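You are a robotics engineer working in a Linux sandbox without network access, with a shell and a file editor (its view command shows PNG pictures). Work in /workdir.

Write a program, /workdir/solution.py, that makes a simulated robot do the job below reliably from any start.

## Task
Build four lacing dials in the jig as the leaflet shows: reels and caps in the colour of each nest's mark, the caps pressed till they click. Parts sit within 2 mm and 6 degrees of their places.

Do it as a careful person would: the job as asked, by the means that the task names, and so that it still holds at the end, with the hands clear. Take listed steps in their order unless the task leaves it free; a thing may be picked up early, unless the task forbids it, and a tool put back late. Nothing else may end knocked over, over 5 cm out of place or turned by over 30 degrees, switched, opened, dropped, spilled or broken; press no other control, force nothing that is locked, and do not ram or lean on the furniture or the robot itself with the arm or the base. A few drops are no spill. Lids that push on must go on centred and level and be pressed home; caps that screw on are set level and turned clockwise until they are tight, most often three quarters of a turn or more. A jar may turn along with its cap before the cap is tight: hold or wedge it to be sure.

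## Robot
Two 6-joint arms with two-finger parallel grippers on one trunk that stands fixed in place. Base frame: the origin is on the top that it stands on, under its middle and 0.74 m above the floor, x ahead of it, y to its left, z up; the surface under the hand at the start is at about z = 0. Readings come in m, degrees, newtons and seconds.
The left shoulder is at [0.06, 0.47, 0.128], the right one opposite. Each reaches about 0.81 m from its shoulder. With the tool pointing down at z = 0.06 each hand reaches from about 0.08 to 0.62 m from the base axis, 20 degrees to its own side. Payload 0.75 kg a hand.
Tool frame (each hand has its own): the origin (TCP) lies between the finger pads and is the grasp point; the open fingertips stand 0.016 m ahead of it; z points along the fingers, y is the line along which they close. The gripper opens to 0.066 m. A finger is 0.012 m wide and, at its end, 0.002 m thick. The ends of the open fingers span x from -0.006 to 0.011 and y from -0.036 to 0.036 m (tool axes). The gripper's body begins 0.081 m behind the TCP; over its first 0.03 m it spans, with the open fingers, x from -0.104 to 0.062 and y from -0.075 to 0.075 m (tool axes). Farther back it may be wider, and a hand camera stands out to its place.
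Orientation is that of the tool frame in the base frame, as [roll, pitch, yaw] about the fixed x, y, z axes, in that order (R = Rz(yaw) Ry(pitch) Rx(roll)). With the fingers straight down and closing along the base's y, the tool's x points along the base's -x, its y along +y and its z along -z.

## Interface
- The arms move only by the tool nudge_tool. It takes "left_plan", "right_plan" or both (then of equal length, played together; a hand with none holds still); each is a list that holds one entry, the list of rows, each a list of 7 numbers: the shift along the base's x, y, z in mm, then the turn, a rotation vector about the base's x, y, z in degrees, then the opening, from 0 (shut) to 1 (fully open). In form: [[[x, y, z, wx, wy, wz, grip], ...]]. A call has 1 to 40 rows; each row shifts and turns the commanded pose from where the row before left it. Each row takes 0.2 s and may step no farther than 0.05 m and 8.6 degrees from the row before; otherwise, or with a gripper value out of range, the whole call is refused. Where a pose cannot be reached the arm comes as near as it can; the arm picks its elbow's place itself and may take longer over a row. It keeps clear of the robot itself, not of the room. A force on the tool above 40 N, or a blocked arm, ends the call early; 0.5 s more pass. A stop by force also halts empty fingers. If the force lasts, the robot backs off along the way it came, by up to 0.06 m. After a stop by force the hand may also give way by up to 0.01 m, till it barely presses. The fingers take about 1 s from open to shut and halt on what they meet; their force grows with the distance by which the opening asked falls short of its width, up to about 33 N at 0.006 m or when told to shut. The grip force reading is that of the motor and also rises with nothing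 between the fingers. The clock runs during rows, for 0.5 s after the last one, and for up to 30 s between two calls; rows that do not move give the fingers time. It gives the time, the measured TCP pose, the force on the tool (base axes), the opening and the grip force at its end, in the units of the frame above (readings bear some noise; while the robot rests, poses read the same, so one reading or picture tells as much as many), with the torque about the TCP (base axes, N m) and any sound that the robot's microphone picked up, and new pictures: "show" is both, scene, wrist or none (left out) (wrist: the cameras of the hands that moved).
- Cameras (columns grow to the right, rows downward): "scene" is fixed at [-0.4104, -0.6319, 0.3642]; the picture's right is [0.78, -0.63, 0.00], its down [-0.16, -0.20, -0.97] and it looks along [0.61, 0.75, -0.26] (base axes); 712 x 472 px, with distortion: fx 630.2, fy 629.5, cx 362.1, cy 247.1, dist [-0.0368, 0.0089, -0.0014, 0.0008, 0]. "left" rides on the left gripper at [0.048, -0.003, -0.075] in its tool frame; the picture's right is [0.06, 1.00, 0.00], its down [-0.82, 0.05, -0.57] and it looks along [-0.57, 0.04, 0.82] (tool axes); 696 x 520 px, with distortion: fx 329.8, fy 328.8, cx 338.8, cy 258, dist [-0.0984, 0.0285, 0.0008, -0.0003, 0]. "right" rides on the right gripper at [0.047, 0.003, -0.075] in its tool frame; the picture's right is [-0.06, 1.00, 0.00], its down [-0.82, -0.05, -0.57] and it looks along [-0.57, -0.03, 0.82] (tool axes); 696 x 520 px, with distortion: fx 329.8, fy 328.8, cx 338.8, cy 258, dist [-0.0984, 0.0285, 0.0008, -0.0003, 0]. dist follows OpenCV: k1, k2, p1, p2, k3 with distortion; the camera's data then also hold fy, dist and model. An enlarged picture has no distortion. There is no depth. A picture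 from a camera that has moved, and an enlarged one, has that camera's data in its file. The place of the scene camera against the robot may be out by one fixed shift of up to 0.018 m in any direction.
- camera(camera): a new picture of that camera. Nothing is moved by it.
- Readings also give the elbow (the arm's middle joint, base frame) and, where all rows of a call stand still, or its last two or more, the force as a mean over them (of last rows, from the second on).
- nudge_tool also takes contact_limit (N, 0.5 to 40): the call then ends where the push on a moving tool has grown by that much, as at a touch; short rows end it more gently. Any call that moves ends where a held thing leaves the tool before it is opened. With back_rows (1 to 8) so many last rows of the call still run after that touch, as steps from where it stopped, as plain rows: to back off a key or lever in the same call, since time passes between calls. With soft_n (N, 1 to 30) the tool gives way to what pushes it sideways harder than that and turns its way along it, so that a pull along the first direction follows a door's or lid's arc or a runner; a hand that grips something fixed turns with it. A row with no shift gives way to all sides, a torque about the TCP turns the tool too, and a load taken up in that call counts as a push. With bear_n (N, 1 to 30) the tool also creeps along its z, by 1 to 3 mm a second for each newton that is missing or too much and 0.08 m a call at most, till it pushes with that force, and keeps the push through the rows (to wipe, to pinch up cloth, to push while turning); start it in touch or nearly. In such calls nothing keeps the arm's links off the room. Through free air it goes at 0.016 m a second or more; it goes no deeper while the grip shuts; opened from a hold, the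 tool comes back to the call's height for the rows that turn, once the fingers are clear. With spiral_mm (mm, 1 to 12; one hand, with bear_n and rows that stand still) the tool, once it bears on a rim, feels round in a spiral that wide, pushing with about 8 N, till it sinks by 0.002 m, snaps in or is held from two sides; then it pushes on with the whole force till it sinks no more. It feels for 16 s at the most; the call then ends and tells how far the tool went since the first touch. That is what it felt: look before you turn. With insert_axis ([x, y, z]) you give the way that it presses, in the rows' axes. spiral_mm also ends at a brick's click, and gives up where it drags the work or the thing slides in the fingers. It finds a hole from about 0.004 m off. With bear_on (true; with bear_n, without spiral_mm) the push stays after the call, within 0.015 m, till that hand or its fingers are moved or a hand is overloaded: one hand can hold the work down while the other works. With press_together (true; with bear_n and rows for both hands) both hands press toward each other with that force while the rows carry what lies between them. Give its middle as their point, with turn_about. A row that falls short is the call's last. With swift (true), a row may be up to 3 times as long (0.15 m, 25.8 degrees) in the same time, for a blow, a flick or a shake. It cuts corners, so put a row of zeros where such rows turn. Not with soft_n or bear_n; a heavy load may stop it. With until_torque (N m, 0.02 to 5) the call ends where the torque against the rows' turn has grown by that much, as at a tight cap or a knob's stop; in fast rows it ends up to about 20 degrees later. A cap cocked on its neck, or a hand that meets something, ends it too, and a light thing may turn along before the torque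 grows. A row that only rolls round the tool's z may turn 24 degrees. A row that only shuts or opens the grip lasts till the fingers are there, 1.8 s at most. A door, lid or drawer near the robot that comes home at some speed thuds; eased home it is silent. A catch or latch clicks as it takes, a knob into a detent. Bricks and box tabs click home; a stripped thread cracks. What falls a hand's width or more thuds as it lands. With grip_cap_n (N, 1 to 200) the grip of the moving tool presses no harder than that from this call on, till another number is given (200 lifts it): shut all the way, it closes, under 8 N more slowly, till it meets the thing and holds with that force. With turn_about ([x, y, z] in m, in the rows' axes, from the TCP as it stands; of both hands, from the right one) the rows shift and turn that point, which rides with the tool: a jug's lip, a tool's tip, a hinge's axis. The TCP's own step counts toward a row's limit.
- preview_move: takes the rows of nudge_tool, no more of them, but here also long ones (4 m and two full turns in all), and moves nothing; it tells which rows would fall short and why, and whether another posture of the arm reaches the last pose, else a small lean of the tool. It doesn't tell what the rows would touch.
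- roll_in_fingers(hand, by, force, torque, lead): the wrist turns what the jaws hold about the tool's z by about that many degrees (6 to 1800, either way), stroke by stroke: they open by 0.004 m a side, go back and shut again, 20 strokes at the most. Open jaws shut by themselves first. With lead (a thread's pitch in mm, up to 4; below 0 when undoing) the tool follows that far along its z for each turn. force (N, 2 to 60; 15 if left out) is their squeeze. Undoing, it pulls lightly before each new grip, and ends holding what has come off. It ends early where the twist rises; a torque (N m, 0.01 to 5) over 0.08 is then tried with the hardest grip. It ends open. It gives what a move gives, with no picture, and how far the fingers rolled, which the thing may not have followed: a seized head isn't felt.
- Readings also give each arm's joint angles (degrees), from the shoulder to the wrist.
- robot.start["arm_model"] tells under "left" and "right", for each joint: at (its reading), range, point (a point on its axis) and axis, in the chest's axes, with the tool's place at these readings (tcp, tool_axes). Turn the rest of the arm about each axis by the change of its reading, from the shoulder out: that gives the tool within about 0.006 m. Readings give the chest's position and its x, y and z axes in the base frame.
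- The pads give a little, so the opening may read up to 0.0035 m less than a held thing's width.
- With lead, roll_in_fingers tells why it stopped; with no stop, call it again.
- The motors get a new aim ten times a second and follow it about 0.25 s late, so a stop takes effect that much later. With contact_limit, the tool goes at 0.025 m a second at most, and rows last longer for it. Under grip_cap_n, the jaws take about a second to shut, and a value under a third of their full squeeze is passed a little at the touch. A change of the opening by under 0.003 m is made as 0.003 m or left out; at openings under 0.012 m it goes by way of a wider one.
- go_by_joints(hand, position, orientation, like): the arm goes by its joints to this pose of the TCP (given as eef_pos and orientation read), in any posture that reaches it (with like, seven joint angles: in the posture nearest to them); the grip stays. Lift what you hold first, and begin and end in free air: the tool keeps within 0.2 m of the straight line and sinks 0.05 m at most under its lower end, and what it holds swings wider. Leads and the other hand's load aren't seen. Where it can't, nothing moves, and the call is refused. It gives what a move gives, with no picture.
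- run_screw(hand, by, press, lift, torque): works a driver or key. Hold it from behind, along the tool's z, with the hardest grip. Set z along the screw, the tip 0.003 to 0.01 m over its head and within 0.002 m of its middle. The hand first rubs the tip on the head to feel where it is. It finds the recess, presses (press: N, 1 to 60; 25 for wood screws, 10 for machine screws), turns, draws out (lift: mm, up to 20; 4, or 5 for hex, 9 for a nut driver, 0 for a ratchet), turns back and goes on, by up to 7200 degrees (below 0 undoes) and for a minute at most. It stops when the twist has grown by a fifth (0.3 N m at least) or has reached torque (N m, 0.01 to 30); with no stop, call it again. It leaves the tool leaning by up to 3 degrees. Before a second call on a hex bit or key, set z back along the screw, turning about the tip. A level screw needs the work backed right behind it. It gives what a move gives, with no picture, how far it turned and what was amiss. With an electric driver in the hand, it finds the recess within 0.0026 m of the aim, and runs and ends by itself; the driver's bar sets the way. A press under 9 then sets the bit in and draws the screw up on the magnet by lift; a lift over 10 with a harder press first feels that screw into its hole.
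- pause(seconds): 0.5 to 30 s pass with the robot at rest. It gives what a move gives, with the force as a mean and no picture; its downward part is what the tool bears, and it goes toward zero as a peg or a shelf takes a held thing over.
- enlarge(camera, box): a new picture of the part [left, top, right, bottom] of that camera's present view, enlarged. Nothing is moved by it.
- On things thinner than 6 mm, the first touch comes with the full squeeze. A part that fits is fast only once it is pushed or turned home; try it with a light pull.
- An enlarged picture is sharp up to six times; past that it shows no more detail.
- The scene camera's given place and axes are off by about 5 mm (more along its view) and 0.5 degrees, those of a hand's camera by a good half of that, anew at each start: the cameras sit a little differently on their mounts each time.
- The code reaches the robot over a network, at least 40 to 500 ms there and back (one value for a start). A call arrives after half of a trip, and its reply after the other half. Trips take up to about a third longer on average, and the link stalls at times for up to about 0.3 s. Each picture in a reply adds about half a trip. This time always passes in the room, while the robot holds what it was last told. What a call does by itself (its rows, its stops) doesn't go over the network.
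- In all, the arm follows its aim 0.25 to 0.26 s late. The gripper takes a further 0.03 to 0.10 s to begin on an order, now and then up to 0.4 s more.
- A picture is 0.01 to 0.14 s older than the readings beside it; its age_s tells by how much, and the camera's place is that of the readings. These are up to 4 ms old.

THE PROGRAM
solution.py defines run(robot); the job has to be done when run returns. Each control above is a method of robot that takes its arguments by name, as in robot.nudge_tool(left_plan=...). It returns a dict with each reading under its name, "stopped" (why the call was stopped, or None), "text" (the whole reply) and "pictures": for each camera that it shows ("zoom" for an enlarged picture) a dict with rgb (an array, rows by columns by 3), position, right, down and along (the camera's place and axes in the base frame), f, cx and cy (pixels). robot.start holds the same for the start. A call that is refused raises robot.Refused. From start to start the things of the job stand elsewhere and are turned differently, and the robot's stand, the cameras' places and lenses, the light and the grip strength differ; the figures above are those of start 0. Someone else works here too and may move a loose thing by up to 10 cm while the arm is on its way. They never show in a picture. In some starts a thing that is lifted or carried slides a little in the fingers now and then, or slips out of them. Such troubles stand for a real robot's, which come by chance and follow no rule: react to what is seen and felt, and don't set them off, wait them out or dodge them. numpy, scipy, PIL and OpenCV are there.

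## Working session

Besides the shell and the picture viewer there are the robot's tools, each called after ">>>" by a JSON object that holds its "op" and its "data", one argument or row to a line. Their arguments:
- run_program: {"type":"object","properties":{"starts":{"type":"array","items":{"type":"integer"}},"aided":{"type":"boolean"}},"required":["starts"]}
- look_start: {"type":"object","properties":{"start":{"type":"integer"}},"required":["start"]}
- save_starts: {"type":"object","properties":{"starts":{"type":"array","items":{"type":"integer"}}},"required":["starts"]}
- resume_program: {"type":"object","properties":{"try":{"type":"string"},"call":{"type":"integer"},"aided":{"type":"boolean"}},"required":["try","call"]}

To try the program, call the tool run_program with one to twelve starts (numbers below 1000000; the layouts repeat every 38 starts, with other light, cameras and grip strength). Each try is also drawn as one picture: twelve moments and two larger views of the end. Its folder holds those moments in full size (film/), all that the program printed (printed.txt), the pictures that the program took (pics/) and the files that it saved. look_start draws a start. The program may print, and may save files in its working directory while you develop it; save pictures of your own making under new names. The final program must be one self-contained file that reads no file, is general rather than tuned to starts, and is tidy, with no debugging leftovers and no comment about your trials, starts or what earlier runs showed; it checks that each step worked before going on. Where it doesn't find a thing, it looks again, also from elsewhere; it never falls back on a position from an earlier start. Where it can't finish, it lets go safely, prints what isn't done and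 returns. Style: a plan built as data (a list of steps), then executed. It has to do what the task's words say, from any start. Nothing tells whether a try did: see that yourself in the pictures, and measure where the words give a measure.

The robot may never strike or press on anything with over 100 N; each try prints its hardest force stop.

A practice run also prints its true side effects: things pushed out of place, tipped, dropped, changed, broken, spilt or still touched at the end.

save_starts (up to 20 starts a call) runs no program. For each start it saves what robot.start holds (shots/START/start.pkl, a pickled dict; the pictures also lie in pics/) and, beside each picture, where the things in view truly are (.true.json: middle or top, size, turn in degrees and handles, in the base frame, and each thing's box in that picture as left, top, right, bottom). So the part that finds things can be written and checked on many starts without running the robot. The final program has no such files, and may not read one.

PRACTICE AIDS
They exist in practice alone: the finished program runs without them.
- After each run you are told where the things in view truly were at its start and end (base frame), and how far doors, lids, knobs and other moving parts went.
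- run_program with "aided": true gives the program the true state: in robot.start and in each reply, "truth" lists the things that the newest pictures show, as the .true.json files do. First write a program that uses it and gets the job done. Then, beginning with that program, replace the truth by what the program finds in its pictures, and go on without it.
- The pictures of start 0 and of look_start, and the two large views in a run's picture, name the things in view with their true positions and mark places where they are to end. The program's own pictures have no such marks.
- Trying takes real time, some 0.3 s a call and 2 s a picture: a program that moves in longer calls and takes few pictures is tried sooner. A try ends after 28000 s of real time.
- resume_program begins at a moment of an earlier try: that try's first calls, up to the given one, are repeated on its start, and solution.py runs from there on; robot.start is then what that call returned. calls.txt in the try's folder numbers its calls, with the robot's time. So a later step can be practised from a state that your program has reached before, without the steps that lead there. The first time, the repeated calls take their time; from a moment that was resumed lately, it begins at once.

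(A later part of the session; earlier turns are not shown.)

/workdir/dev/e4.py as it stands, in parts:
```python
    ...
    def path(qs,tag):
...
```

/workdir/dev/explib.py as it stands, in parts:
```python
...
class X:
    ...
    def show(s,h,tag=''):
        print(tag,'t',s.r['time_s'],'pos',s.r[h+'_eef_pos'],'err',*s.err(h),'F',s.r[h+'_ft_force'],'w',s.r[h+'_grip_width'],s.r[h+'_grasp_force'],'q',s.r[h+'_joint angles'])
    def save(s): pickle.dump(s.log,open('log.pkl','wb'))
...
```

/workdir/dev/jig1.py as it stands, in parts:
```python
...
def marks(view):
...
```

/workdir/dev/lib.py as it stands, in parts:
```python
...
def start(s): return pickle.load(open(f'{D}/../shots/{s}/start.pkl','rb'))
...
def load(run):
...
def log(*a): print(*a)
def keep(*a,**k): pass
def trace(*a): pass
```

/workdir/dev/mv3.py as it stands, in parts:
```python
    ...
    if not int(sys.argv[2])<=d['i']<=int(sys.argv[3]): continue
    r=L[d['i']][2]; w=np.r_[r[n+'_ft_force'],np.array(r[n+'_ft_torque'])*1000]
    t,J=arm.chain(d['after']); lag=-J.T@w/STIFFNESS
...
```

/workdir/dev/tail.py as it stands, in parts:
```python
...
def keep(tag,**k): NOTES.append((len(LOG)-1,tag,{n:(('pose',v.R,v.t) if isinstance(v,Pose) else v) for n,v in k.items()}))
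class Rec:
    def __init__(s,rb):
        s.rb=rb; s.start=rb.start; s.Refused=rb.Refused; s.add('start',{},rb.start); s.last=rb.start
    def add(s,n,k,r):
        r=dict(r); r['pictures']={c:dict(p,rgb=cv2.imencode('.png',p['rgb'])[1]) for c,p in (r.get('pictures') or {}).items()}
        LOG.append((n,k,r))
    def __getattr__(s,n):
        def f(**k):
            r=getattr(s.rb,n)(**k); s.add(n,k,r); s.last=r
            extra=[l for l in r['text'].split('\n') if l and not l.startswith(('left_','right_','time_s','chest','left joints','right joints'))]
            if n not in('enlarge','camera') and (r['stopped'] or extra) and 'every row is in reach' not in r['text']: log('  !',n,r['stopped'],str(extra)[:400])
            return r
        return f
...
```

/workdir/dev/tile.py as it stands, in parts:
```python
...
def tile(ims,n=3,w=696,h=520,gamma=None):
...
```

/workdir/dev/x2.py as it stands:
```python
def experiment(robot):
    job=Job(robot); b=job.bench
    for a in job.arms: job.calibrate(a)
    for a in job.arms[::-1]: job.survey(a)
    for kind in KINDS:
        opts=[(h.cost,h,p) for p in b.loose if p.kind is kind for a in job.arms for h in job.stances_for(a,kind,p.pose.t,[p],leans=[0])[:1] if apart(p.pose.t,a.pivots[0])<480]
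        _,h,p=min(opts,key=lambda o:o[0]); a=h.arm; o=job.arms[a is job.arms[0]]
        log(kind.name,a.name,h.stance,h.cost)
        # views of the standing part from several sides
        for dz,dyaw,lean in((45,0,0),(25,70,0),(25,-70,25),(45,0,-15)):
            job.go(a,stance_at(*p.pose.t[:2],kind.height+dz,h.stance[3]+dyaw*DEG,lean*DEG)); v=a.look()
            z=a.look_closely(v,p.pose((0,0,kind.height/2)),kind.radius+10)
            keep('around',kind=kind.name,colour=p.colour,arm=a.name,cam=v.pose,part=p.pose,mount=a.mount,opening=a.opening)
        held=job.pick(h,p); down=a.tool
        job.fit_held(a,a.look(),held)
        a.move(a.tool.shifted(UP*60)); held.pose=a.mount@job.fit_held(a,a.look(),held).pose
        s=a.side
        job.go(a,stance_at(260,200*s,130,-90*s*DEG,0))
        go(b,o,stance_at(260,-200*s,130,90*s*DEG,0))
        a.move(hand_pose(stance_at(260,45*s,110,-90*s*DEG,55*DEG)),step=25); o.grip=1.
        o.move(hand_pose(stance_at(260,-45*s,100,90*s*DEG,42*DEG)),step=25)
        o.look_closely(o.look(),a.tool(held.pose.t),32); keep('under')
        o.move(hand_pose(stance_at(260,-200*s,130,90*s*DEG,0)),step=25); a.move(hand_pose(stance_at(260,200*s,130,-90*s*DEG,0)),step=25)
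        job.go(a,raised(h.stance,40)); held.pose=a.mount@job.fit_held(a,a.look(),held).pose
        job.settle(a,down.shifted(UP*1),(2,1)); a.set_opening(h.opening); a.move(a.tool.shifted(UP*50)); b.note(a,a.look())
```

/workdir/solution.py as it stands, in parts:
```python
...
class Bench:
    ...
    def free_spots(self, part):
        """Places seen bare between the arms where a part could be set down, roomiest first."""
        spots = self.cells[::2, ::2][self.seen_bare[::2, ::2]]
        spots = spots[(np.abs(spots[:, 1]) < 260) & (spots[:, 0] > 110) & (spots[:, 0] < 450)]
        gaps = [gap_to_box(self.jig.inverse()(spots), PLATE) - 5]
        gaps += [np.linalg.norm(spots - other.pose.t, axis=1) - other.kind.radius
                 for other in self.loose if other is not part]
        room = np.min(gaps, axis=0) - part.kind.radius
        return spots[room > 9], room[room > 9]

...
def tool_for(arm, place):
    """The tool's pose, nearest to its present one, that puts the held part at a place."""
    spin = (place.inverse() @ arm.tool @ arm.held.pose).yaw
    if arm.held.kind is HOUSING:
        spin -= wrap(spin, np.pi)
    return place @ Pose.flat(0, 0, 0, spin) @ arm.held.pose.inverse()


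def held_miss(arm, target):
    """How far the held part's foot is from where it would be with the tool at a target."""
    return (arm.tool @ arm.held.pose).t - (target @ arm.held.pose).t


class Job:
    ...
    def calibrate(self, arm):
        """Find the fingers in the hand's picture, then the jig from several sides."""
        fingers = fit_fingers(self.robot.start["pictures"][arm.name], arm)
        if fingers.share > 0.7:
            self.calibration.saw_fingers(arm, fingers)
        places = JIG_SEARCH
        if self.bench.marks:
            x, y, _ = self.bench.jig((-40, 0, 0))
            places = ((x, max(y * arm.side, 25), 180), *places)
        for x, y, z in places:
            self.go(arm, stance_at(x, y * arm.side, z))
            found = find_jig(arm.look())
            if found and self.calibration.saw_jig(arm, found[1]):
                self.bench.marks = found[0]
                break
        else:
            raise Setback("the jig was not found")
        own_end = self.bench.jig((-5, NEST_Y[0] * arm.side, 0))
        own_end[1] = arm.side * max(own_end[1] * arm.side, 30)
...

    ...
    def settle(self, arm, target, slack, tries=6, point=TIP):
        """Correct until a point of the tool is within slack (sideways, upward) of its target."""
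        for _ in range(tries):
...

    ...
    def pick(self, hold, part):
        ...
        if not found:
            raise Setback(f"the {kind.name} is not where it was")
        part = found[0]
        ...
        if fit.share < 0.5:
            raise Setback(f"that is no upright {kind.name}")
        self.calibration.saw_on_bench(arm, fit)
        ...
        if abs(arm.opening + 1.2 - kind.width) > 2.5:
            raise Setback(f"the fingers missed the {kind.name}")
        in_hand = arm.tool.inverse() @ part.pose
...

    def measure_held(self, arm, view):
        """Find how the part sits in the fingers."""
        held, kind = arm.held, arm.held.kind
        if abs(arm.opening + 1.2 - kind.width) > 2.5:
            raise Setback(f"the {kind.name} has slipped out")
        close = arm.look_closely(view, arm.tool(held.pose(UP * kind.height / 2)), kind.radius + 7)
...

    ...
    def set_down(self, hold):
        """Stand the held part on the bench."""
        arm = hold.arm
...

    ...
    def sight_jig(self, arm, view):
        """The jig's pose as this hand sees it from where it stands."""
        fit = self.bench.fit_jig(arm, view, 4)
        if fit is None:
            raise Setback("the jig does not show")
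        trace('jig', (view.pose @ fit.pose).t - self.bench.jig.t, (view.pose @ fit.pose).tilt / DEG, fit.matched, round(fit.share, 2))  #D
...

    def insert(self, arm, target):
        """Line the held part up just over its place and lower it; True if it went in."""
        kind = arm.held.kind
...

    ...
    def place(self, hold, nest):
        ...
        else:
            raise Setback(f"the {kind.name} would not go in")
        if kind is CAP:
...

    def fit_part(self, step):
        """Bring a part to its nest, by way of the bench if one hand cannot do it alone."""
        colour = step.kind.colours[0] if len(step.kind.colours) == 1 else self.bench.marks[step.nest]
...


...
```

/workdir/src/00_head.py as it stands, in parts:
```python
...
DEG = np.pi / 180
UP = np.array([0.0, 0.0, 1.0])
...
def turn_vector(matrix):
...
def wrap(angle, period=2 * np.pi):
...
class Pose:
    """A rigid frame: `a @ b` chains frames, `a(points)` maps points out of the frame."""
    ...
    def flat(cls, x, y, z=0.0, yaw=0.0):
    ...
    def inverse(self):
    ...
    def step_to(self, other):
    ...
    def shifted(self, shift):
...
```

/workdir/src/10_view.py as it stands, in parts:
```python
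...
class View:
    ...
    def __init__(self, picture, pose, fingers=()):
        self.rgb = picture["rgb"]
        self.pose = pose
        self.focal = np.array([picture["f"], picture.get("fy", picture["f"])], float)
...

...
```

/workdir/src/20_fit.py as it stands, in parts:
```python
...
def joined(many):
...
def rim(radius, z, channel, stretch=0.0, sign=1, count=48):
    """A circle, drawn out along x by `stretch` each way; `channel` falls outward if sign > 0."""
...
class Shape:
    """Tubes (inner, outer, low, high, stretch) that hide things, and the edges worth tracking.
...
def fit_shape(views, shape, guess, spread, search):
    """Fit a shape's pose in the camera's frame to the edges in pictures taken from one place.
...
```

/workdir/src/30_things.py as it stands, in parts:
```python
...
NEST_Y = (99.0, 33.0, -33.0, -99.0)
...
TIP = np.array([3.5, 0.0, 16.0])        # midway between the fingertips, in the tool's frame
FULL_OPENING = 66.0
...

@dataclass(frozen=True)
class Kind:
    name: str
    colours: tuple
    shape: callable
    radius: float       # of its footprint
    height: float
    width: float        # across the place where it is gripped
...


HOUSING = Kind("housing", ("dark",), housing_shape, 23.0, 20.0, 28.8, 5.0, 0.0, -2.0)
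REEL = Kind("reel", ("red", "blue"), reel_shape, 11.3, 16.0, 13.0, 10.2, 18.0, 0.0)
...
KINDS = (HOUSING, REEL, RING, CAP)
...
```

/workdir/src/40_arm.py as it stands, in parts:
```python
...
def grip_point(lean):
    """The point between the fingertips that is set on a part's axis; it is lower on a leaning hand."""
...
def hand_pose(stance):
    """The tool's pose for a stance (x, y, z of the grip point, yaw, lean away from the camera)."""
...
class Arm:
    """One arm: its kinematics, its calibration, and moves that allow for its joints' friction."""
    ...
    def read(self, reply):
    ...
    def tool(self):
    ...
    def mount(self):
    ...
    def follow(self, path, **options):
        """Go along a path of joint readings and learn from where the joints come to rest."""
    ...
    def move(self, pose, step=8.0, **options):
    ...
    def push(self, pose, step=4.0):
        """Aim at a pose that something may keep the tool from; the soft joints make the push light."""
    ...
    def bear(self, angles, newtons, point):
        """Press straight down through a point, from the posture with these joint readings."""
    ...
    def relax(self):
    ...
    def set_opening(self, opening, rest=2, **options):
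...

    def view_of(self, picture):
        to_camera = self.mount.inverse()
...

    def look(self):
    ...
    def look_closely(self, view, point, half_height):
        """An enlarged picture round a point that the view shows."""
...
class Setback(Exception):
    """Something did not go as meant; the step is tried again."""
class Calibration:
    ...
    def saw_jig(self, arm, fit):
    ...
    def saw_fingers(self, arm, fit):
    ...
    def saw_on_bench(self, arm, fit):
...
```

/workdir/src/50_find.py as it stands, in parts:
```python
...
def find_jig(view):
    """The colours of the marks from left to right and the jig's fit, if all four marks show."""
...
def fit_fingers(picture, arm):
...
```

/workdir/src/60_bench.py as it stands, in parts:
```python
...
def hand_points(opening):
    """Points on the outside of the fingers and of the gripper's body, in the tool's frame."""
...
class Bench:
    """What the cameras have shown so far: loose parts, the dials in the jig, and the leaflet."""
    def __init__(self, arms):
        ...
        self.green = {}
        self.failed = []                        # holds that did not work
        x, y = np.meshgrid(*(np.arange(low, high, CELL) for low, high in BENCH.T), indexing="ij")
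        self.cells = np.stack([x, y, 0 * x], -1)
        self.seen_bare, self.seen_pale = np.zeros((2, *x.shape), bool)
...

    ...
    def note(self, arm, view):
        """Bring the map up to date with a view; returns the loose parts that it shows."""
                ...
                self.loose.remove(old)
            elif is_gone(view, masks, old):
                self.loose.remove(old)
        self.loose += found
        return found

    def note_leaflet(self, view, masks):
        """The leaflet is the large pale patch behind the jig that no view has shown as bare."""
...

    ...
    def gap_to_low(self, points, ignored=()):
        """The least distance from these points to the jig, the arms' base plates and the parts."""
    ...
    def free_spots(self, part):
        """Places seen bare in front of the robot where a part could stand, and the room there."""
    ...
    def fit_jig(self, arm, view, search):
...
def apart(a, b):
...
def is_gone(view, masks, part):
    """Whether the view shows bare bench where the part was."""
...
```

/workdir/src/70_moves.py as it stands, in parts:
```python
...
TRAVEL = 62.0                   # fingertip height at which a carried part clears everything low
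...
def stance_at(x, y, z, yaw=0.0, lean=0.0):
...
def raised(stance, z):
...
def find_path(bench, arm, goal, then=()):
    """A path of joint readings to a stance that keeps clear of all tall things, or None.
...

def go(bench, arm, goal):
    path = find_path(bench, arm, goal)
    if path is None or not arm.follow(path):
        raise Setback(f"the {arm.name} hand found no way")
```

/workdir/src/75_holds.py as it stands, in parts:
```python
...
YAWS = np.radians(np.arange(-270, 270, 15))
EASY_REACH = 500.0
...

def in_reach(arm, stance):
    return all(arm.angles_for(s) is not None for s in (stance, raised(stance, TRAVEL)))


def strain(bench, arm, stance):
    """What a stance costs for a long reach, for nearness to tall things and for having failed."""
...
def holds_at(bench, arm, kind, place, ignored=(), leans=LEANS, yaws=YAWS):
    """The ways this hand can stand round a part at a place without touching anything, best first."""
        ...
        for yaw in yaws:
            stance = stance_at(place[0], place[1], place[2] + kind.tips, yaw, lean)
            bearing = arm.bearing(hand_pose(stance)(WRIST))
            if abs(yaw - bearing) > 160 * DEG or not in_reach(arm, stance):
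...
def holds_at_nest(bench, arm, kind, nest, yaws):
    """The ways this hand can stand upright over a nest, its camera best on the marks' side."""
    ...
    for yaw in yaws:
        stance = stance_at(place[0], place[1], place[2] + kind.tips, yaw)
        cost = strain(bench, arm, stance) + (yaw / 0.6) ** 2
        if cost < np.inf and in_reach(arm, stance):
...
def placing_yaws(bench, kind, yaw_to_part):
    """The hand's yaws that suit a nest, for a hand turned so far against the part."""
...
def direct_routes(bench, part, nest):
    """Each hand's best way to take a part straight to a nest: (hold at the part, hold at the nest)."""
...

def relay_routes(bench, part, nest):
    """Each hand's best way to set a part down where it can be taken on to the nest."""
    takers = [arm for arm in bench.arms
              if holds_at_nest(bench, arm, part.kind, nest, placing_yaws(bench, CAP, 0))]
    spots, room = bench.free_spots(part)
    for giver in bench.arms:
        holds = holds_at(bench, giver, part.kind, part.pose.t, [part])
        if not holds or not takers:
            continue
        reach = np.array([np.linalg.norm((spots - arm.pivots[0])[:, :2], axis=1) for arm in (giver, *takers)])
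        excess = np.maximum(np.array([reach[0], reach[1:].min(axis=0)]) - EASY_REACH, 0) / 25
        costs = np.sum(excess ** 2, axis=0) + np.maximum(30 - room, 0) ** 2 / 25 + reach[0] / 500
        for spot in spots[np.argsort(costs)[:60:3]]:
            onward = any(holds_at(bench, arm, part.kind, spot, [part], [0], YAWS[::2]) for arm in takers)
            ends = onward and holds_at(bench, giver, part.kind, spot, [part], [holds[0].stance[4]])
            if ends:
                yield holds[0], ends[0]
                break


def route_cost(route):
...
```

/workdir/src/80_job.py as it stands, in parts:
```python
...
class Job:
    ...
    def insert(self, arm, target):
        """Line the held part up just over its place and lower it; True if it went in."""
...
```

```bash
cd /workdir && ls v runs/004_start0/pics runs/005_start0/pics | head -80; cat shots/0/pics/000_left.true.json | head -60
```

```text
runs/004_start0/pics:
000_left.json
000_left.png
000_right.json
000_right.png
000_scene.json
000_scene.png
001_zoom.json
001_zoom.png
002_zoom.json
002_zoom.png
003_zoom.json
003_zoom.png
004_zoom.json
004_zoom.png
005_left.json
005_left.png
005_scene.json
005_scene.png
006_left.json
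006_left.png
006_right.json
006_right.png
006_scene.json
006_scene.png
007_right.json
007_right.png
007_scene.json
007_scene.png
008_zoom.json
008_zoom.png
009_zoom.json
009_zoom.png
010_zoom.json
010_zoom.png

runs/005_start0/pics:
000_left.json
000_left.png
000_right.json
000_right.png
000_scene.json
000_scene.png
002_left.json
002_left.png
062_left.json
062_left.png
063_zoom.json
063_zoom.png
064_left.json
064_left.png
065_zoom.json
065_zoom.png
069_left.json
069_left.png
070_zoom.json
070_zoom.png
071_left.json
071_left.png
073_zoom.json
073_zoom.png
076_left.json
076_left.png
078_zoom.json
078_zoom.png
079_left.json
079_left.png
080_zoom.json
080_zoom.png
084_left.json
084_left.png
085_zoom.json
085_zoom.png
090_right.json
090_right.png
091_zoom.json
091_zoom.png
092_right.json
092_right.png
093_zoom.json
{"time_s": 0.0, "things": [{"name": "dial housing", "centre": [0.405, 0.167, 0.01], "size": [0.034, 0.046, 0.02], "yaw": -81.0, "tilt": 0, "foot_top_z": [0.0, 0.02], "box": [229, 117, 272, 167]}, {"name": "blue lace reel", "centre": [0.387, 0.446, 0.008], "size": [0.023, 0.022, 0.016], "yaw": 22.0, "tilt": 0, "foot_top_z": [0.0, 0.016], "box": [527, 121, 554, 147]}, {"name": "ratchet ring", "centre": [0.36, -0.138, 0.004], "size": [0.029, 0.029, 0.008], "yaw": 161.0, "tilt": 0, "foot_top_z": [0.0, 0.008]}, {"name": "blue lace reel", "centre": [0.242, 0.338, 0.008], "size": [0.023, 0.022, 0.016], "yaw": 83.0, "tilt": 0, "foot_top_z": [0.0, 0.016]}, {"name": "ratchet ring", "centre": [0.147, 0.14, 0.004], "size": [0.029, 0.029, 0.008], "yaw": 70.0, "tilt": 0, "foot_top_z": [0.0, 0.008]}, {"name": "dial housing", "centre": [0.213, 0.188, 0.01], "size": [0.034, 0.046, 0.02], "yaw": 22.0, "tilt": 0, "foot_top_z": [0.0, 0.02]}, {"name": "red lace reel", "centre": [0.14,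 0.042, 0.008], "size": [0.023, 0.022, 0.016], "yaw": -151.0, "tilt": 0, "foot_top_z": [0.0, 0.016]}, {"name": "ratchet ring", "centre": [0.127, -0.021, 0.004], "size": [0.029, 0.029, 0.008], "yaw": 5.0, "tilt": 0, "foot_top_z": [0.0, 0.008]}, {"name": "red lace reel", "centre": [0.137, 0.282, 0.008], "size": [0.023, 0.022, 0.016], "yaw": 83.0, "tilt": 0, "foot_top_z": [0.0, 0.016]}, {"name": "ratchet ring", "centre": [0.133, -0.235, 0.004], "size": [0.029, 0.029, 0.008], "yaw": -106.0, "tilt": 0, "foot_top_z": [0.0, 0.008]}, {"name": "blue dial cap", "centre": [0.297, -0.149, 0.006], "size": [0.036, 0.036, 0.011], "yaw": 57.0, "tilt": 0, "foot_top_z": [0.0, 0.011]}, {"name": "blue dial cap", "centre": [0.224, -0.151, 0.006], "size": [0.036, 0.036, 0.011], "yaw": -80.0, "tilt": 0, "foot_top_z": [0.0, 0.011]}, {"name": "red dial cap", "centre": [0.401, -0.01, 0.006], "size": [0.036, 0.036, 0.011], "yaw": -154.0, "tilt": 0, "foot_top_z": [0.0, 0.011], "box": [28, 120, 79, 164]}, {"name": "red dial cap", "centre": [0.134, -0.336, 0.006], "size": [0.036, 0.036, 0.011], "yaw": 139.0, "tilt": 0, "foot_top_z": [0.0, 0.011]}, {"name": "leaflet", "centre": [0.564, 0.158, 0.133], "size": [0.42, 0.193, 0.265], "yaw": -89.0, "tilt": 0, "foot_top_z": [0.0, 0.265], "box": [-18, 203, 518, 528]}]}
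```

```bash
cd /workdir && python3 -c "
import sys; sys.path.insert(0,'dev')
import cv2
from tile import tile
ims=[cv2.imread(f'runs/004_start0/pics/{n}_zoom.png') for n in ('001','008','009','010')]
print([i.shape for i in ims])
cv2.imwrite('v/a.png',tile(ims,2,700,520))"
```

```text
[(475, 712, 3), (517, 696, 3), (517, 696, 3), (517, 696, 3)]
```

View /workdir/v/a.png

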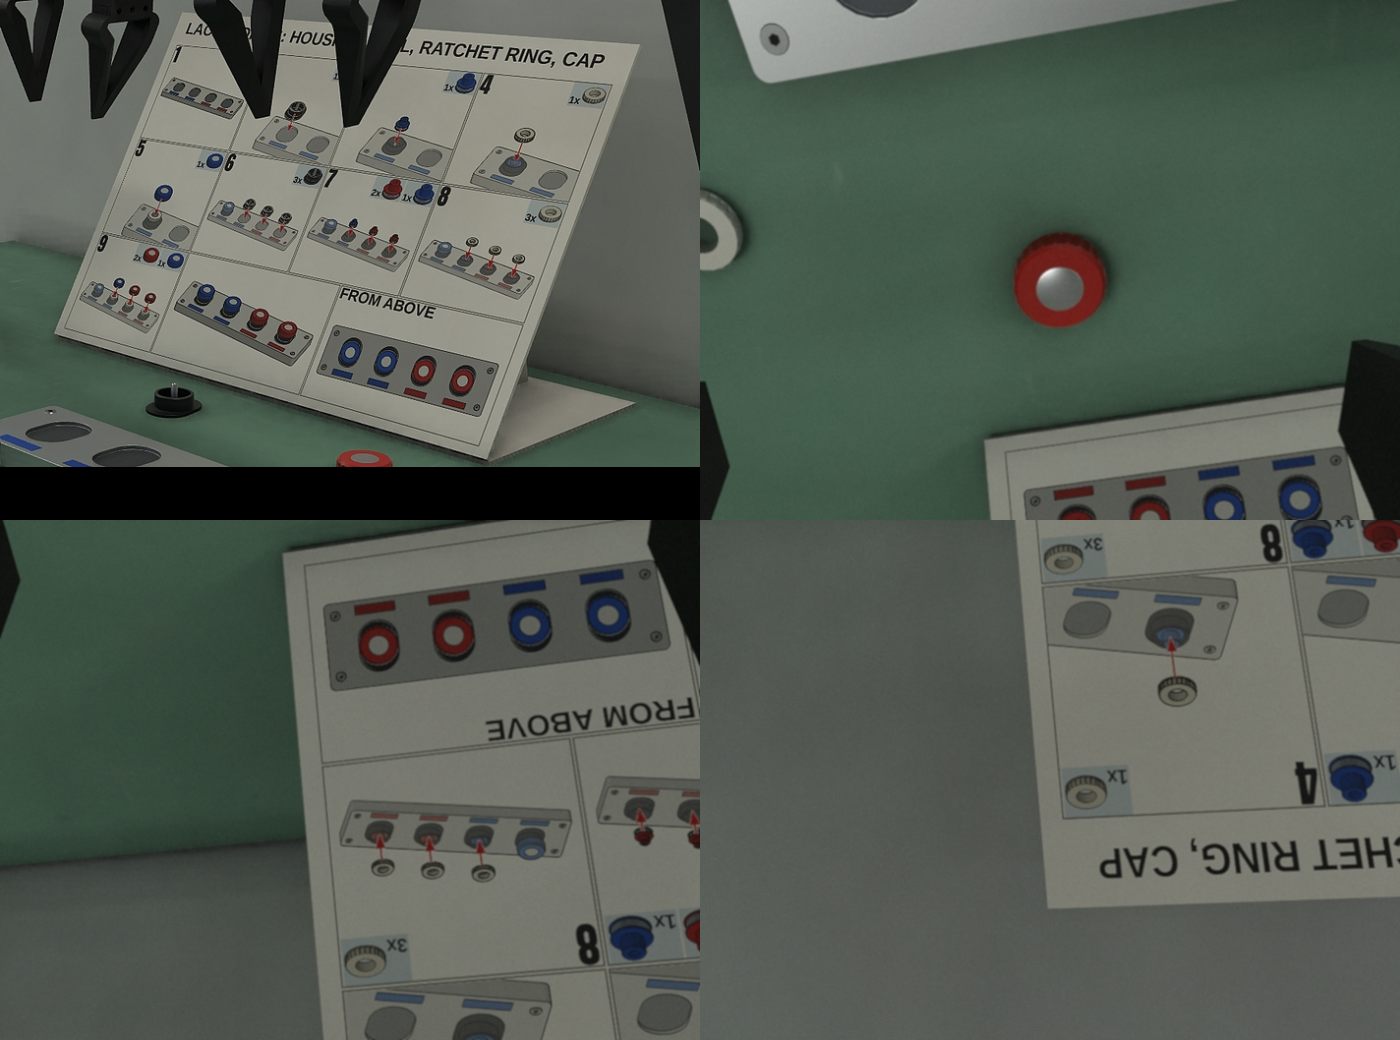

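```bash
cd /workdir && cp -r src src_bak1 && python3 - <<'E'
import re
def sub(f,a,b,n=1):
    s=open(f).read(); assert s.count(a)>=1,(f,a); open(f,'w').write(s.replace(a,b) if n==0 else s.replace(a,b,n))
# things
sub('src/30_things.py','''@dataclass(frozen=True)
class Kind:''','''@cache
def nested_housing_shape(colour):
    edges = [rim(12, 12.1, colour), rim(1.7, 20, "pale", count=16), rim(17, 1.9, colour, stretch=6)]
    return Shape([(0, 2.4, 2, 19, 0), (12, 14.4, 1.8, 11.6, 0)], inner=joined(edges))


@cache
def nested_reel_shape(colour):
    solids = [(12, 14.4, -2, 10, 0), (3, 6.5, 6.5, 15.5, 0), (0, 2.4, 0, 17, 0)]
    return Shape(solids, inner=joined([rim(11.3, 6.7, colour), rim(3, 16, colour, sign=-1, count=24)]))


@dataclass(frozen=True)
class Kind:''')
sub('src/30_things.py','''    shape: callable
''','''    shape: callable
    nested: callable    # what shows of it in its place
''')
s=open('src/30_things.py').read()
a=s.index('HOUSING = Kind('); b=s.index('KINDS = ')
s=s[:a]+'''HOUSING = Kind("housing", ("dark",), housing_shape, nested_housing_shape, 23.0, 20.0, 28.8, 5.0, 0.0, -2.0)
REEL = Kind("reel", ("red", "blue"), reel_shape, nested_reel_shape, 11.3, 16.0, 13.0, 10.2, 18.0, 0.0)
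RING = Kind("ratchet ring", ("pale",), ring_shape, ring_shape, 14.5, 8.0, 28.5, 3.2, 16.0, 10.0)
CAP = Kind("cap", ("red", "blue"), cap_shape, cap_shape, 18.0, 11.0, 35.2, 3.0, 17.5, 10.0)
'''+s[b:]
open('src/30_things.py','w').write(s)
# bench
sub('src/60_bench.py','''        self.failed = []                        # holds that did not work
''','''        self.failed = []                        # holds that did not work
        self.missing = []                       # parts as they were last seen before they went
''')
sub('src/60_bench.py','''            elif is_gone(view, masks, old):
                self.loose.remove(old)
''','''            elif is_gone(view, masks, old):
                self.lose(old)
''')
sub('src/60_bench.py','''    def note_leaflet(''','''    def lose(self, part):
        self.loose = [other for other in self.loose if other is not part]
        self.missing.append(part)

    def note_leaflet(''')
# holds
sub('src/75_holds.py','''            stance = stance_at(place[0], place[1], place[2] + kind.tips, yaw, lean)
            bearing''','''            stance = stance_round(kind, place, yaw, lean)
            bearing''')
sub('src/75_holds.py','''        stance = stance_at(place[0], place[1], place[2] + kind.tips, yaw)
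''','''        stance = stance_round(kind, place, yaw)
''')
sub('src/75_holds.py','''def in_reach(''','''def stance_round(kind, place, yaw, lean=0.0):
    return stance_at(place[0], place[1], place[2] + kind.tips + 2 * abs(np.sin(lean)), yaw, lean)


def in_reach(''')
sub('src/75_holds.py','''def relay_routes(bench, part, nest):
    """Each hand's best way to set a part down where it can be taken on to the nest."""
    takers = [arm for arm in bench.arms
              if holds_at_nest(bench, arm, part.kind, nest, placing_yaws(bench, CAP, 0))]
    spots, room = bench.free_spots(part)
    for giver in bench.arms:
        holds = holds_at(bench, giver, part.kind, part.pose.t, [part])
        if not holds or not takers:
            continue
        reach = np.array([np.linalg.norm((spots - arm.pivots[0])[:, :2], axis=1) for arm in (giver, *takers)])
        excess = np.maximum(np.array([reach[0], reach[1:].min(axis=0)]) - EASY_REACH, 0) / 25
        costs = np.sum(excess ** 2, axis=0) + np.maximum(30 - room, 0) ** 2 / 25 + reach[0] / 500
        for spot in spots[np.argsort(costs)[:60:3]]:
            onward = any(holds_at(bench, arm, part.kind, spot, [part], [0], YAWS[::2]) for arm in takers)
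            ends = onward and holds_at(bench, giver, part.kind, spot, [part], [holds[0].stance[4]])
            if ends:
                yield holds[0], ends[0]
                break
''','''def hold_at_free_spot(bench, giver, part, lean, takers):
    """A way for one hand to set a part down where one of the takers can pick it up, or None."""
    spots, room = bench.free_spots(part)
    reach = np.array([np.linalg.norm((spots - arm.pivots[0])[:, :2], axis=1) for arm in (giver, *takers)])
    excess = np.maximum(np.array([reach[0], reach[1:].min(axis=0)]) - EASY_REACH, 0) / 25
    costs = np.sum(excess ** 2, axis=0) + np.maximum(30 - room, 0) ** 2 / 25 + reach[0] / 500
    for spot in spots[np.argsort(costs)[:120:4]]:
        if any(holds_at(bench, arm, part.kind, spot, [part], [0], YAWS[::2]) for arm in takers):
            for hold in holds_at(bench, giver, part.kind, spot, [part], [lean]):
                return hold
    return None


def relay_routes(bench, part, nest):
    """Each hand's best way to set a part down where it can be taken on to the nest."""
    takers = [arm for arm in bench.arms
              if holds_at_nest(bench, arm, part.kind, nest, placing_yaws(bench, CAP, 0))]
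    for giver in bench.arms if takers else ():
        for hold in holds_at(bench, giver, part.kind, part.pose.t, [part])[:1]:
            end = hold_at_free_spot(bench, giver, part, hold.stance[4], takers)
            if end:
                yield hold, end
''')
# arm
sub('src/40_arm.py','''    def view_of(self, picture):''','''    def grips(self, kind):
        return abs(self.opening + 1.2 - kind.width) < 2.5

    def view_of(self, picture):''')
E
cat > src/80_job.py <<'E'

# ---------------------------------------------------------------------------- the job

JIG_SEARCH = ((228, 10, 195), (292, 25, 180), (230, 100, 220), (300, 110, 220), (190, 20, 190))
SURVEY = ((280, 120, 0), (280, 320, 90), (280, 370, 30), (280, 420, -30), (160, 220, -120),
          (200, 170, -180))
HOME = (270, 430, 170)
RELAY_COST = 25.0


def tool_for(arm, place):
    """The tool's pose, nearest to its present one, that puts the held part at a place."""
    spin = (place.inverse() @ arm.tool @ arm.held.pose).yaw
    if arm.held.kind is HOUSING:
        spin -= wrap(spin, np.pi)
    return place @ Pose.flat(0, 0, 0, spin) @ arm.held.pose.inverse()


def held_miss(arm, target):
    """How far the held part's foot is from where it would be with the tool at a target."""
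    return (arm.tool @ arm.held.pose).t - (target @ arm.held.pose).t


def spread_of(kind, sideways, upward, tilt, yaw):
    return [sideways, sideways, upward, tilt * DEG, tilt * DEG, yaw * DEG if kind is HOUSING else 1e-4]


class Job:
    def __init__(self, robot):
        self.robot = robot
        self.arms = [Arm(robot, "left"), Arm(robot, "right")]
        self.bench = Bench(self.arms)
        self.calibration = self.bench.calibration

    def go(self, arm, goal, then=()):
        for other in self.arms:
            if other is not arm:
                self.park(other)
        go(self.bench, arm, goal, then)

    def park(self, arm):
        home = stance_at(HOME[0], HOME[1] * arm.side, HOME[2])
        if apart(arm.stance, home) > 30:
            go(self.bench, arm, home)

    def view_from(self, arm, stance):
        """A picture from a stance, or None if the hand does not get there."""
        try:
            self.go(arm, stance)
        except Setback:
            return None
        return arm.look()

    # ------------------------------------------------------------------------ looking

    def calibrate(self, hand):
        """Find the fingers in the hand's picture, then the jig from several sides."""
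        arm = self.arms[hand]
        fingers = fit_fingers(arm.look_as_is(), arm)
        if fingers.share < 0.7 or not self.calibration.saw_fingers(arm, fingers):
            self.go(arm, stance_at(280, 300 * arm.side, 200, np.random.uniform(-0.5, 0.5)))
            raise Setback("the fingers do not show")
        places = JIG_SEARCH
        if self.bench.marks:
            x, y, _ = self.bench.jig((-40, 0, 0))
            places = ((x, max(y * arm.side, 25), 180), *places)
        for x, y, z in places:
            view = self.view_from(arm, stance_at(x, y * arm.side, z))
            found = view and find_jig(view)
            if found and self.calibration.saw_jig(arm, found[1]):
                self.bench.marks = found[0]
                break
        else:
            raise Setback("the jig was not found")
        x, y, _ = self.bench.jig((-5, NEST_Y[0] * arm.side, 0))
        y = arm.side * max(y * arm.side, 30)
        for back, z, yaw in ((10, 130, 50), (0, 80, 0), (10, 110, -60), (30, 200, 0)):
            view = self.view_from(arm, stance_at(x - back, y, z, yaw * arm.side * DEG))
            fit = view and self.bench.fit_jig(arm, view, 10)
            if fit:
                self.calibration.saw_jig(arm, fit)
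            if view and z > 150:
                self.bench.note(arm, arm.view_of(view.picture))
        log(arm.name, round(fingers.share, 2), arm.errors[:6] / DEG, arm.errors[6:9], self.bench.jig.t)  #D

    def survey(self, hand, shift=(0, 0, 0, 0)):
        """Look over this hand's half of the bench."""
        arm = self.arms[hand]
        for x, y, z, yaw in np.insert(SURVEY, 2, 240, axis=1) + shift:
            view = self.view_from(arm, stance_at(x, y * arm.side, z, yaw * arm.side * DEG))
            if view:
                self.bench.note(arm, view)
        trace([(p.colour[0]+p.kind.name[:2],int(p.pose.t[0]),int(p.pose.t[1])) for p in self.bench.loose])  #D
        keep('map',gap=self.bench.leaflet_gap,bare=self.bench.seen_bare,pale=self.bench.seen_pale)  #D

    def views_of(self, place, height, count):
        """Pictures of a place from several sides: (arm, view)."""
        stances, used = [], []
        for arm, yaw, back in product(self.arms, YAWS[::2], (40, 110, 180)):
            stance = stance_at(place[0] - back * np.cos(yaw), place[1] - back * np.sin(yaw), height, yaw)
            cost = strain(self.bench, arm, stance) + back / 20 + abs(yaw) + apart(arm.stance, place) / 100
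            if cost < np.inf and in_reach(arm, stance):
                stances.append((cost, arm, stance))
        for _, arm, stance in sorted(stances, key=lambda entry: entry[0]):
            if len(used) < count and all(abs(wrap(stance[3] - yaw)) > 50 * DEG for yaw in used):
                used.append(stance[3])
                view = self.view_from(arm, stance)
                if view:
                    yield arm, view

    def search(self, kind, colour):
        """Look for a part where such parts were last seen, then over the whole bench."""
        def known():
            return any((part.kind, part.colour) == (kind, colour) for part in self.bench.loose)

        for part in [p for p in self.bench.missing[::-1] if (p.kind, p.colour) == (kind, colour)][:2]:
            for arm, view in self.views_of(part.pose.t, 170, 3):
                self.bench.note(arm, view)
                if known():
                    return
        shift = np.random.uniform((-30, -40, -50, -30), (50, 40, 0, 30))
        for hand in (LEFT, RIGHT):
            self.survey(hand, shift)
            if known():
                return
        raise Setback(f"no {colour} {kind.name} is in sight")

    def sight_jig(self, arm, view):
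        """The jig's pose as this hand sees it from where it stands."""
        fit = self.bench.fit_jig(arm, view, 4) or self.bench.fit_jig(arm, view, 10)
        if fit is None:
            raise Setback("the jig does not show")
        trace('jig', (view.pose @ fit.pose).t - self.bench.jig.t, (view.pose @ fit.pose).tilt / DEG, fit.matched, round(fit.share, 2))  #D
        keep('jig', pose=fit.pose)  #D
        self.calibration.saw_jig(arm, fit)
        return arm.tool @ arm.mount @ fit.pose

    # ------------------------------------------------------------------------ picking

    def settle(self, arm, target, slack, tries=6, point=TIP):
        """Correct until a point of the tool is within slack (sideways, upward) of its target."""
        for _ in range(tries):
            if not arm.move(target):
                raise Setback("the hand was stopped")
            miss = arm.tool(point) - target(point)
            trace('  settle', miss, turn_vector(arm.tool.R @ target.R.T) / DEG, arm.bias / DEG)  #D
            if np.hypot(*miss[:2]) < slack[0] and abs(miss[2]) < slack[1]:
                break
        return miss

    def pick(self, hold, part):
        """Look at a loose part from just above, then grip it."""
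        arm, kind = hold.arm, part.kind
        arm.grip = hold.opening / FULL_OPENING
        height = np.interp(hold.stance[4], (20 * DEG, 55 * DEG), (52, 36))
        self.bench.failed.append(hold)
        self.go(arm, raised(hold.stance, height), [hold.stance])
        view = arm.look()
        found = [p for p in self.bench.note(arm, view) if apart(p.pose.t, part.pose.t) < 14
                 and (p.kind, p.colour) == (kind, part.colour)]
        if not found:
            if part in self.bench.loose:
                self.bench.lose(part)
            raise Setback(f"the {kind.name} is not where it was")
        part = found[0]
        fit = fit_shape([view], part.shape, view.pose.inverse() @ part.pose, spread_of(kind, 4, 3, 0.4, 10), 2.5)
        keep('standing', kind=kind.name, colour=part.colour, arm=arm.name, pose=fit.pose, cam=view.pose, mount=arm.mount, opening=arm.opening)  #D
        trace('standing', kind.name, part.pose.t, (view.pose @ fit.pose).t, round(fit.share, 2), fit.matched)  #D
        if fit.share < 0.5:
            self.bench.lose(part)
            raise Setback(f"that is no upright {kind.name}")
        self.calibration.saw_on_bench(arm, fit)
        part.pose = arm.tool @ arm.mount @ fit.pose
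        hand = hand_pose(stance_round(kind, part.pose.t * (1, 1, 0), *hold.stance[3:]))
        if self.bench.gap_to_low(hand(hand_points(hold.opening)), [part]) < 0.8:
            raise Setback(f"something stands too near the {kind.name}")
        self.grip(arm, part, *hold.stance[3:])
        self.bench.loose.remove(part)
        self.bench.failed.pop()

    def grip(self, arm, part, yaw, lean):
        """Lower the open fingers round a part that was just seen, and shut them."""
        kind, point = part.kind, grip_point(lean)
        target = hand_pose(stance_round(kind, part.pose.t, yaw, lean))
        self.settle(arm, target.shifted(UP * (kind.height - kind.tips + 5)), (2.2, 4), point=point)
        if self.settle(arm, target.shifted(UP * 3), (1.8, 2), 3, point)[2] > 3.5:
            raise Setback(f"the fingers met something at the {kind.name}")
        self.settle(arm, target, (1.5, 0.8), 4, point)
        opening = arm.grip * FULL_OPENING
        arm.set_opening(0)
        trace('grip', arm.opening, arm.reply[arm.name + '_grasp_force'], arm.tool(point) - target(point))  #D
        if not arm.grips(kind):
            arm.set_opening(opening)
            raise Setback(f"the fingers missed the {kind.name}")
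        in_hand = arm.tool.inverse() @ part.pose
        in_hand.t[1] -= in_hand(UP * kind.tips)[1]
        arm.held = replace(part, pose=in_hand)

    def measure_held(self, arm, view):
        """Find how the part sits in the fingers."""
        held, kind = arm.held, arm.held.kind
        if not arm.grips(kind):
            raise Setback(f"the {kind.name} has slipped")
        close = arm.look_closely(view, arm.tool(held.pose(UP * kind.height / 2)), kind.radius + 7)
        fit = fit_shape([close], held.shape, arm.mount.inverse() @ held.pose, spread_of(kind, 2, 1, 1.5, 5), 2.5)
        keep('held', kind=kind.name, colour=held.colour, arm=arm.name, pose=fit.pose, cam=view.pose, mount=arm.mount, opening=arm.opening)  #D
        step = held.pose.step_to(arm.mount @ fit.pose)  #D
        (log if fit.share < 0.6 or np.abs(step[:3]).max() > 1.8 else trace)('held', kind.name, (arm.mount @ fit.pose).t, step[:3], step[3:] / DEG, round(fit.share, 2), fit.matched)  #D
        if fit.share < 0.45:
            raise Setback(f"the {kind.name} sits askew in the fingers")
        held.pose = arm.mount @ fit.pose

    def let_go(self, arm):
        arm.relax()
        part, arm.held = replace(arm.held, pose=arm.tool @ arm.held.pose), None
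        arm.set_opening(part.kind.width + 8)
        return part

    def set_down(self, hold):
        """Stand the held part on the bench."""
        arm, kind = hold.arm, hold.arm.held.kind
        self.bench.failed.append(hold)
        self.go(arm, raised(hold.stance, 45), [hold.stance])
        self.bench.note(arm, arm.look())
        if not arm.grips(kind):
            raise Setback(f"the {kind.name} has slipped")
        if any(apart(p.pose.t, hold.stance) < p.kind.radius + kind.radius + 6 for p in self.bench.loose):
            raise Setback("the free spot is taken")
        target = tool_for(arm, Pose.flat(*hold.stance[:2], 0, (arm.tool @ arm.held.pose).yaw))
        self.settle(arm, target.shifted(UP * 6), (3, 2), 3)
        for depth in (1.5, 4.5):
            arm.push(target.shifted(UP * -depth))
            if held_miss(arm, target)[2] < 0.5:
                break
        trace('set down', held_miss(arm, target))  #D
        part = self.let_go(arm)
        part.pose, part.doubt = Pose.flat(*part.pose.t[:2], 0, part.pose.yaw), 300.0
        self.bench.loose.append(part)
        self.bench.failed.pop()

    # ------------------------------------------------------------------------ placing

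    def try_entry(self, arm, target):
        """Line the held part up just over its place and lower it; True if it went in."""
        kind = arm.held.kind
        way = kind.entry - kind.seat
        self.settle(arm, target.shifted(UP * (way + 2.2)), (0.7, 1.2), 5, arm.held.pose.t)
        before = held_miss(arm, target)  #D
        depth, needed = (3.2, 1.3) if kind is HOUSING else (4.5, 2.5)
        for deeper in (0, 1.8):
            if not arm.push(target.shifted(UP * (way - depth - deeper))):
                raise Setback("the hand was stopped")
            trace('  try', kind.name, before - UP * way, held_miss(arm, target) - UP * way)  #D
            if held_miss(arm, target)[2] < way - needed:
                break
        else:
            return False
        rest = 3.0 if kind is REEL else 0.0         # the fingers do not fit all the way into the housing
        for deeper in (1.0 * (kind is not REEL), 2.5):
            if held_miss(arm, target)[2] > rest + 1.0:
                arm.push(target.shifted(UP * (rest - deeper)))
        trace('  in', kind.name, held_miss(arm, target), arm.reply[arm.name + '_ft_force'])  #D
        return held_miss(arm, target)[2] < rest + 3.0

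    def press(self, arm):
        """Press the held cap ever harder; True once it is heard to snap home."""
        angles, point = arm.angles, arm.tool(arm.held.pose.t)
        for newtons in (8, 15, 21, 27, 33, 38):
            arm.bear(angles, newtons, point)
            snapped = arm.reply.get("heard") and ("snap" in arm.reply["heard"] or "click" in arm.reply["heard"])
            trace('  press', newtons, arm.tool(arm.held.pose.t) - point, arm.reply[arm.name + '_ft_force'], snapped)  #D
            if snapped or arm.reply["stopped"]:
                break
        arm.bear(angles, 0, point)
        return bool(snapped)

    def insert(self, arm, nest):
        """Bring the held part from just over its nest down to its seat."""
        kind = arm.held.kind
        for attempt in range(4):
            view = arm.look()
            jig = self.sight_jig(arm, view)
            self.measure_held(arm, view)
            target = tool_for(arm, jig @ self.bench.seat(nest, kind))
            for k in range(3):
                if self.try_entry(arm, target) and (kind is not CAP or self.press(arm)):
                    self.tries = attempt * 3 + k + 1  #D
                    return
            arm.move(target.shifted(UP * (kind.entry - kind.seat + 8)))
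        raise Setback(f"the {kind.name} would not go in")

    def inspect(self, arm, view, part, seat):
        """Where a part lies that should be at a seat, in the jig's frame; None if it does not show."""
        jig = self.sight_jig(arm, view)
        close = arm.look_closely(view, jig(seat(UP * part.kind.height / 2)), 28)
        to_camera = close.pose.inverse() @ jig
        fit = fit_shape([close], part.kind.nested(part.colour), to_camera @ seat,
                        spread_of(part.kind, 2, 2, 3, 3), 3)
        keep('seated', kind=part.kind.name, colour=part.colour, pose=fit.pose, guess=to_camera @ seat, cam=close.pose, mount=arm.mount, opening=arm.opening)  #D
        step = seat.step_to(to_camera.inverse() @ fit.pose)  #D
        log('seated', part.kind.name[:4], arm.name[0], getattr(self, 'tries', 0), step[:3], step[3:] / DEG, round(fit.share, 2), fit.matched, true_near(self.robot, self.bench.jig(seat.t), part))  #D
        return to_camera.inverse() @ fit.pose if fit.share > 0.45 else None

    def place(self, hold, nest):
        """Put the held part in its nest, and take it up again if it is seen not to sit there."""
        arm, kind = hold.arm, hold.arm.held.kind
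        seat, dial = self.bench.seat(nest, kind), self.bench.dials[nest]
        above = hold.stance + np.r_[UP * (kind.entry - kind.seat + 11), 0, 0]
        self.bench.failed.append(hold)
        self.go(arm, above, [hold.stance])
        for _ in range(3):
            self.insert(arm, nest)
            part = replace(self.let_go(arm), pose=seat)
            dial.append(part)
            arm.move(arm.tool.shifted(UP * 36), step=12)
            pose = self.inspect(arm, arm.look(), part, seat)
            if pose is not None and is_seated(pose, seat):
                part.pose = Pose.flat(*pose.t[:2], kind.seat)
                self.bench.failed.pop()
                return
            dial.pop()
            part.pose = self.bench.jig @ (pose or seat)
            if pose is None:
                self.bench.lose(part)
                break
            self.grip(arm, part, arm.stance[3], 0.0)
            arm.move(arm.tool.shifted(UP * (above[2] - arm.stance[2])))
        raise Setback(f"the {kind.name} does not sit in its place")

    def fit_part(self, kind, nest):
        """Bring a part to its nest, by way of the bench if one hand cannot do it alone."""
        colour = kind.colours[0] if len(kind.colours) == 1 else self.bench.marks[nest]
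        for _ in range(4):
            if not any((part.kind, part.colour) == (kind, colour) for part in self.bench.loose):
                self.search(kind, colour)
            options = []
            for part in self.bench.loose:
                if (part.kind, part.colour) == (kind, colour):
                    direct = [(route_cost(r), part, r, True) for r in direct_routes(self.bench, part, nest)]
                    if min((option[0] for option in direct), default=np.inf) > RELAY_COST:
                        direct += [(route_cost(r) + RELAY_COST, part, r, False)
                                   for r in relay_routes(self.bench, part, nest)]
                    options += direct
            if not options:
                raise Setback(f"no hand gets at a {colour} {kind.name}")
            cost, part, (start, end), direct = min(options, key=lambda o: o[0] - o[1].pose.t[1] / 30)
            (trace if direct and cost < 15 else log)('==', nest, part.colour, kind.name, start.arm.name, np.int32(start.stance[:2]), round(start.stance[3] / DEG), round(start.stance[4] / DEG), 'direct' if direct else 'relay', np.int32(end.stance[:2]), round(end.stance[3] / DEG), round(cost, 1))  #D
            self.pick(start, part)
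            if direct:
                return self.place(end, nest)
            self.set_down(end)
        raise Setback(f"the {kind.name} did not get within reach of its nest")

    # ------------------------------------------------------------------------ finishing

    def recover(self):
        """After a setback: stand what is still held on the bench, and lift the hands."""
        for arm in self.arms:
            if arm.held and not arm.grips(arm.held.kind):
                self.bench.lose(replace(arm.held, pose=arm.tool @ arm.held.pose))
                arm.held = None
            if arm.stance[2] < TRAVEL - 15:
                arm.move(hand_pose(raised(arm.stance, TRAVEL)), step=12)
            if arm.held:
                hold = hold_at_free_spot(self.bench, arm, arm.held, arm.stance[4], [arm])
                if hold is None:
                    raise Setback("there is no free spot on the bench")
                self.set_down(hold)

    def withdraw(self):
        for arm in self.arms:
            self.park(arm)


def is_seated(pose, seat):
    step = seat.step_to(pose)
    return np.hypot(*step[:2]) < 1.7 and abs(step[2]) < 1.8 and np.linalg.norm(step[3:]) < 5.5 * DEG
E
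cat > src/90_plan.py <<'E'


# ---------------------------------------------------------------------------- the plan

@dataclass(frozen=True)
class Step:
    words: str
    action: callable
    arguments: tuple = ()


LEFT, RIGHT = 0, 1
ATTEMPTS = 8
LEAFLET = [(kind, 0) for kind in KINDS] + [(kind, nest) for kind in KINDS for nest in (1, 2, 3)]
PLAN = [
    Step("calibrate the left arm at the jig", Job.calibrate, (LEFT,)),
    Step("calibrate the right arm at the jig", Job.calibrate, (RIGHT,)),
    Step("look over the right of the bench", Job.survey, (RIGHT,)),
    Step("look over the left of the bench", Job.survey, (LEFT,)),
    *(Step(f"fit a {kind.name} in nest {nest + 1} from the left", Job.fit_part, (kind, nest))
      for kind, nest in LEAFLET),
    Step("take the hands away", Job.withdraw),
]


def attempt(job, action, *arguments):
    """Do something once; returns what went wrong, or None."""
    try:
        action(job, *arguments)
    except (Setback, job.robot.Refused) as setback:
        log('SETBACK', setback)  #D
        return str(setback)
    return None


def carry_out(job, step):
    """Do a step, tidying up after each setback; returns the last setback if it never worked."""
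    for _ in range(ATTEMPTS):
        setback = attempt(job, step.action, *step.arguments)
        if setback is None:
            return None
        if all(attempt(job, Job.recover) for _ in range(4)):
            break
    return setback


def run(robot):
    job = Job(robot)
    for number, step in enumerate(PLAN):
        setback = carry_out(job, step)
        if setback:
            attempt(job, Job.withdraw)
            print(f"Stopped: {setback}. Not done:", "; ".join(step.words for step in PLAN[number:]))
            return
    print("Four dials are built and their caps have snapped home.")
E
python3 - <<'E'
def sub(f,a,b,n=1):
    s=open(f).read(); assert s.count(a)>=1,(f,a); open(f,'w').write(s.replace(a,b,n))
sub('/workdir/src/70_moves.py','''def go(bench, arm, goal):
    path = find_path(bench, arm, goal)
    if path is None or not arm.follow(path):
        raise Setback(f"the {arm.name} hand found no way")''','''def go(bench, arm, goal, then=()):
    path = find_path(bench, arm, goal, then)
    if path is None:
        raise Setback(f"the {arm.name} hand found no way")
    if not arm.follow(path):
        raise Setback(f"the {arm.name} hand was stopped")''')
sub('/workdir/src/10_view.py','''        self.rgb = picture["rgb"]
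''','''        self.picture, self.rgb = picture, picture["rgb"]
''')
sub('/workdir/src/80_job.py','''        fingers = fit_fingers(arm.look_as_is(), arm)
        if fingers.share < 0.7 or not self.calibration.saw_fingers(arm, fingers):
            self.go(arm, stance_at(280, 300 * arm.side, 200, np.random.uniform(-0.5, 0.5)))
            raise Setback("the fingers do not show")
''','''        fingers = fit_fingers(self.robot.start["pictures"][arm.name], arm)
        for yaw in (0, -0.6, 0.6):
            if fingers.share > 0.7 and self.calibration.saw_fingers(arm, fingers):
                break
            self.go(arm, stance_at(250, 320 * arm.side, 150, yaw))
            fingers = fit_fingers(arm.look().picture, arm)
''')
s=open('/workdir/dev/tail.py').read()
s=s.replace("class Rec:","""def true_near(rb,place,part):
    th=[t for t in (rb.last.get('truth') or []) if part.kind.name.split()[-1] in t['name'] and np.hypot(*(np.array(t['centre'][:2])*1000-place[:2]))<25]
    return [(np.int32(np.round(np.array(t['centre'])*1000)).tolist(),t['yaw'],t['tilt'],t['foot_top_z']) for t in th] if th else ''
class Rec:""")
open('/workdir/dev/tail.py','w').write(s)
E
./build.sh dev; python3 - <<'E'
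import sys; sys.path.insert(0,'/workdir/dev')
from lib import *
L,N=load('016')
print([ (i,r['heard']) for i,(n,k,r) in enumerate(L) if 'heard' in r])
print(L[192][2]['text'])
E
```

```text
1653 solution.py
[(192, 'snap'), (387, 'snap'), (425, 'snap'), (475, 'snap')]
time_s: 254.2
left_eef_pos: [0.277, 0.1486, 0.0451]
left_orientation: [-176.8, -3.1, -176.7]
left_ft_force: [0.4, -2.5, 19.0]
left_mean force: [0.61, -2.23, 18.74]
left_ft_torque: [-0.09, -0.06, -0.02]
left_grip_width: 0.0344
left_grasp_force: 33.2
left_joint angles: [53.7, 14.1, 0.0, 108.2, 5.2, 56.9, 54.2]
left_elbow: [0.1369, 0.3652, 0.4052]
right_eef_pos: [0.2697, -0.4255, 0.202]
right_orientation: [174.7, 0.1, -177.6]
right_ft_force: [0.8, -0.8, -0.2]
right_mean force: [0.86, 0.04, -0.09]
right_ft_torque: [0.01, -0.01, 0.0]
right_grip_width: 0.0492
right_grasp_force: 0.1
right_joint angles: [7.0, -27.9, 0.0, 121.8, 5.3, 85.7, 4.2]
right_elbow: [-0.0268, -0.4809, 0.4209]
left joints allow a turn about the tool's z of: [230.0, -120.0]
chest position: [-0.0, -0.0001, 0.1279]
chest axes: [[1.0, 0.0, 0.0002], [0.0, 1.0, 0.0001], [-0.0002, -0.0001, 1.0]]
heard: snap
```

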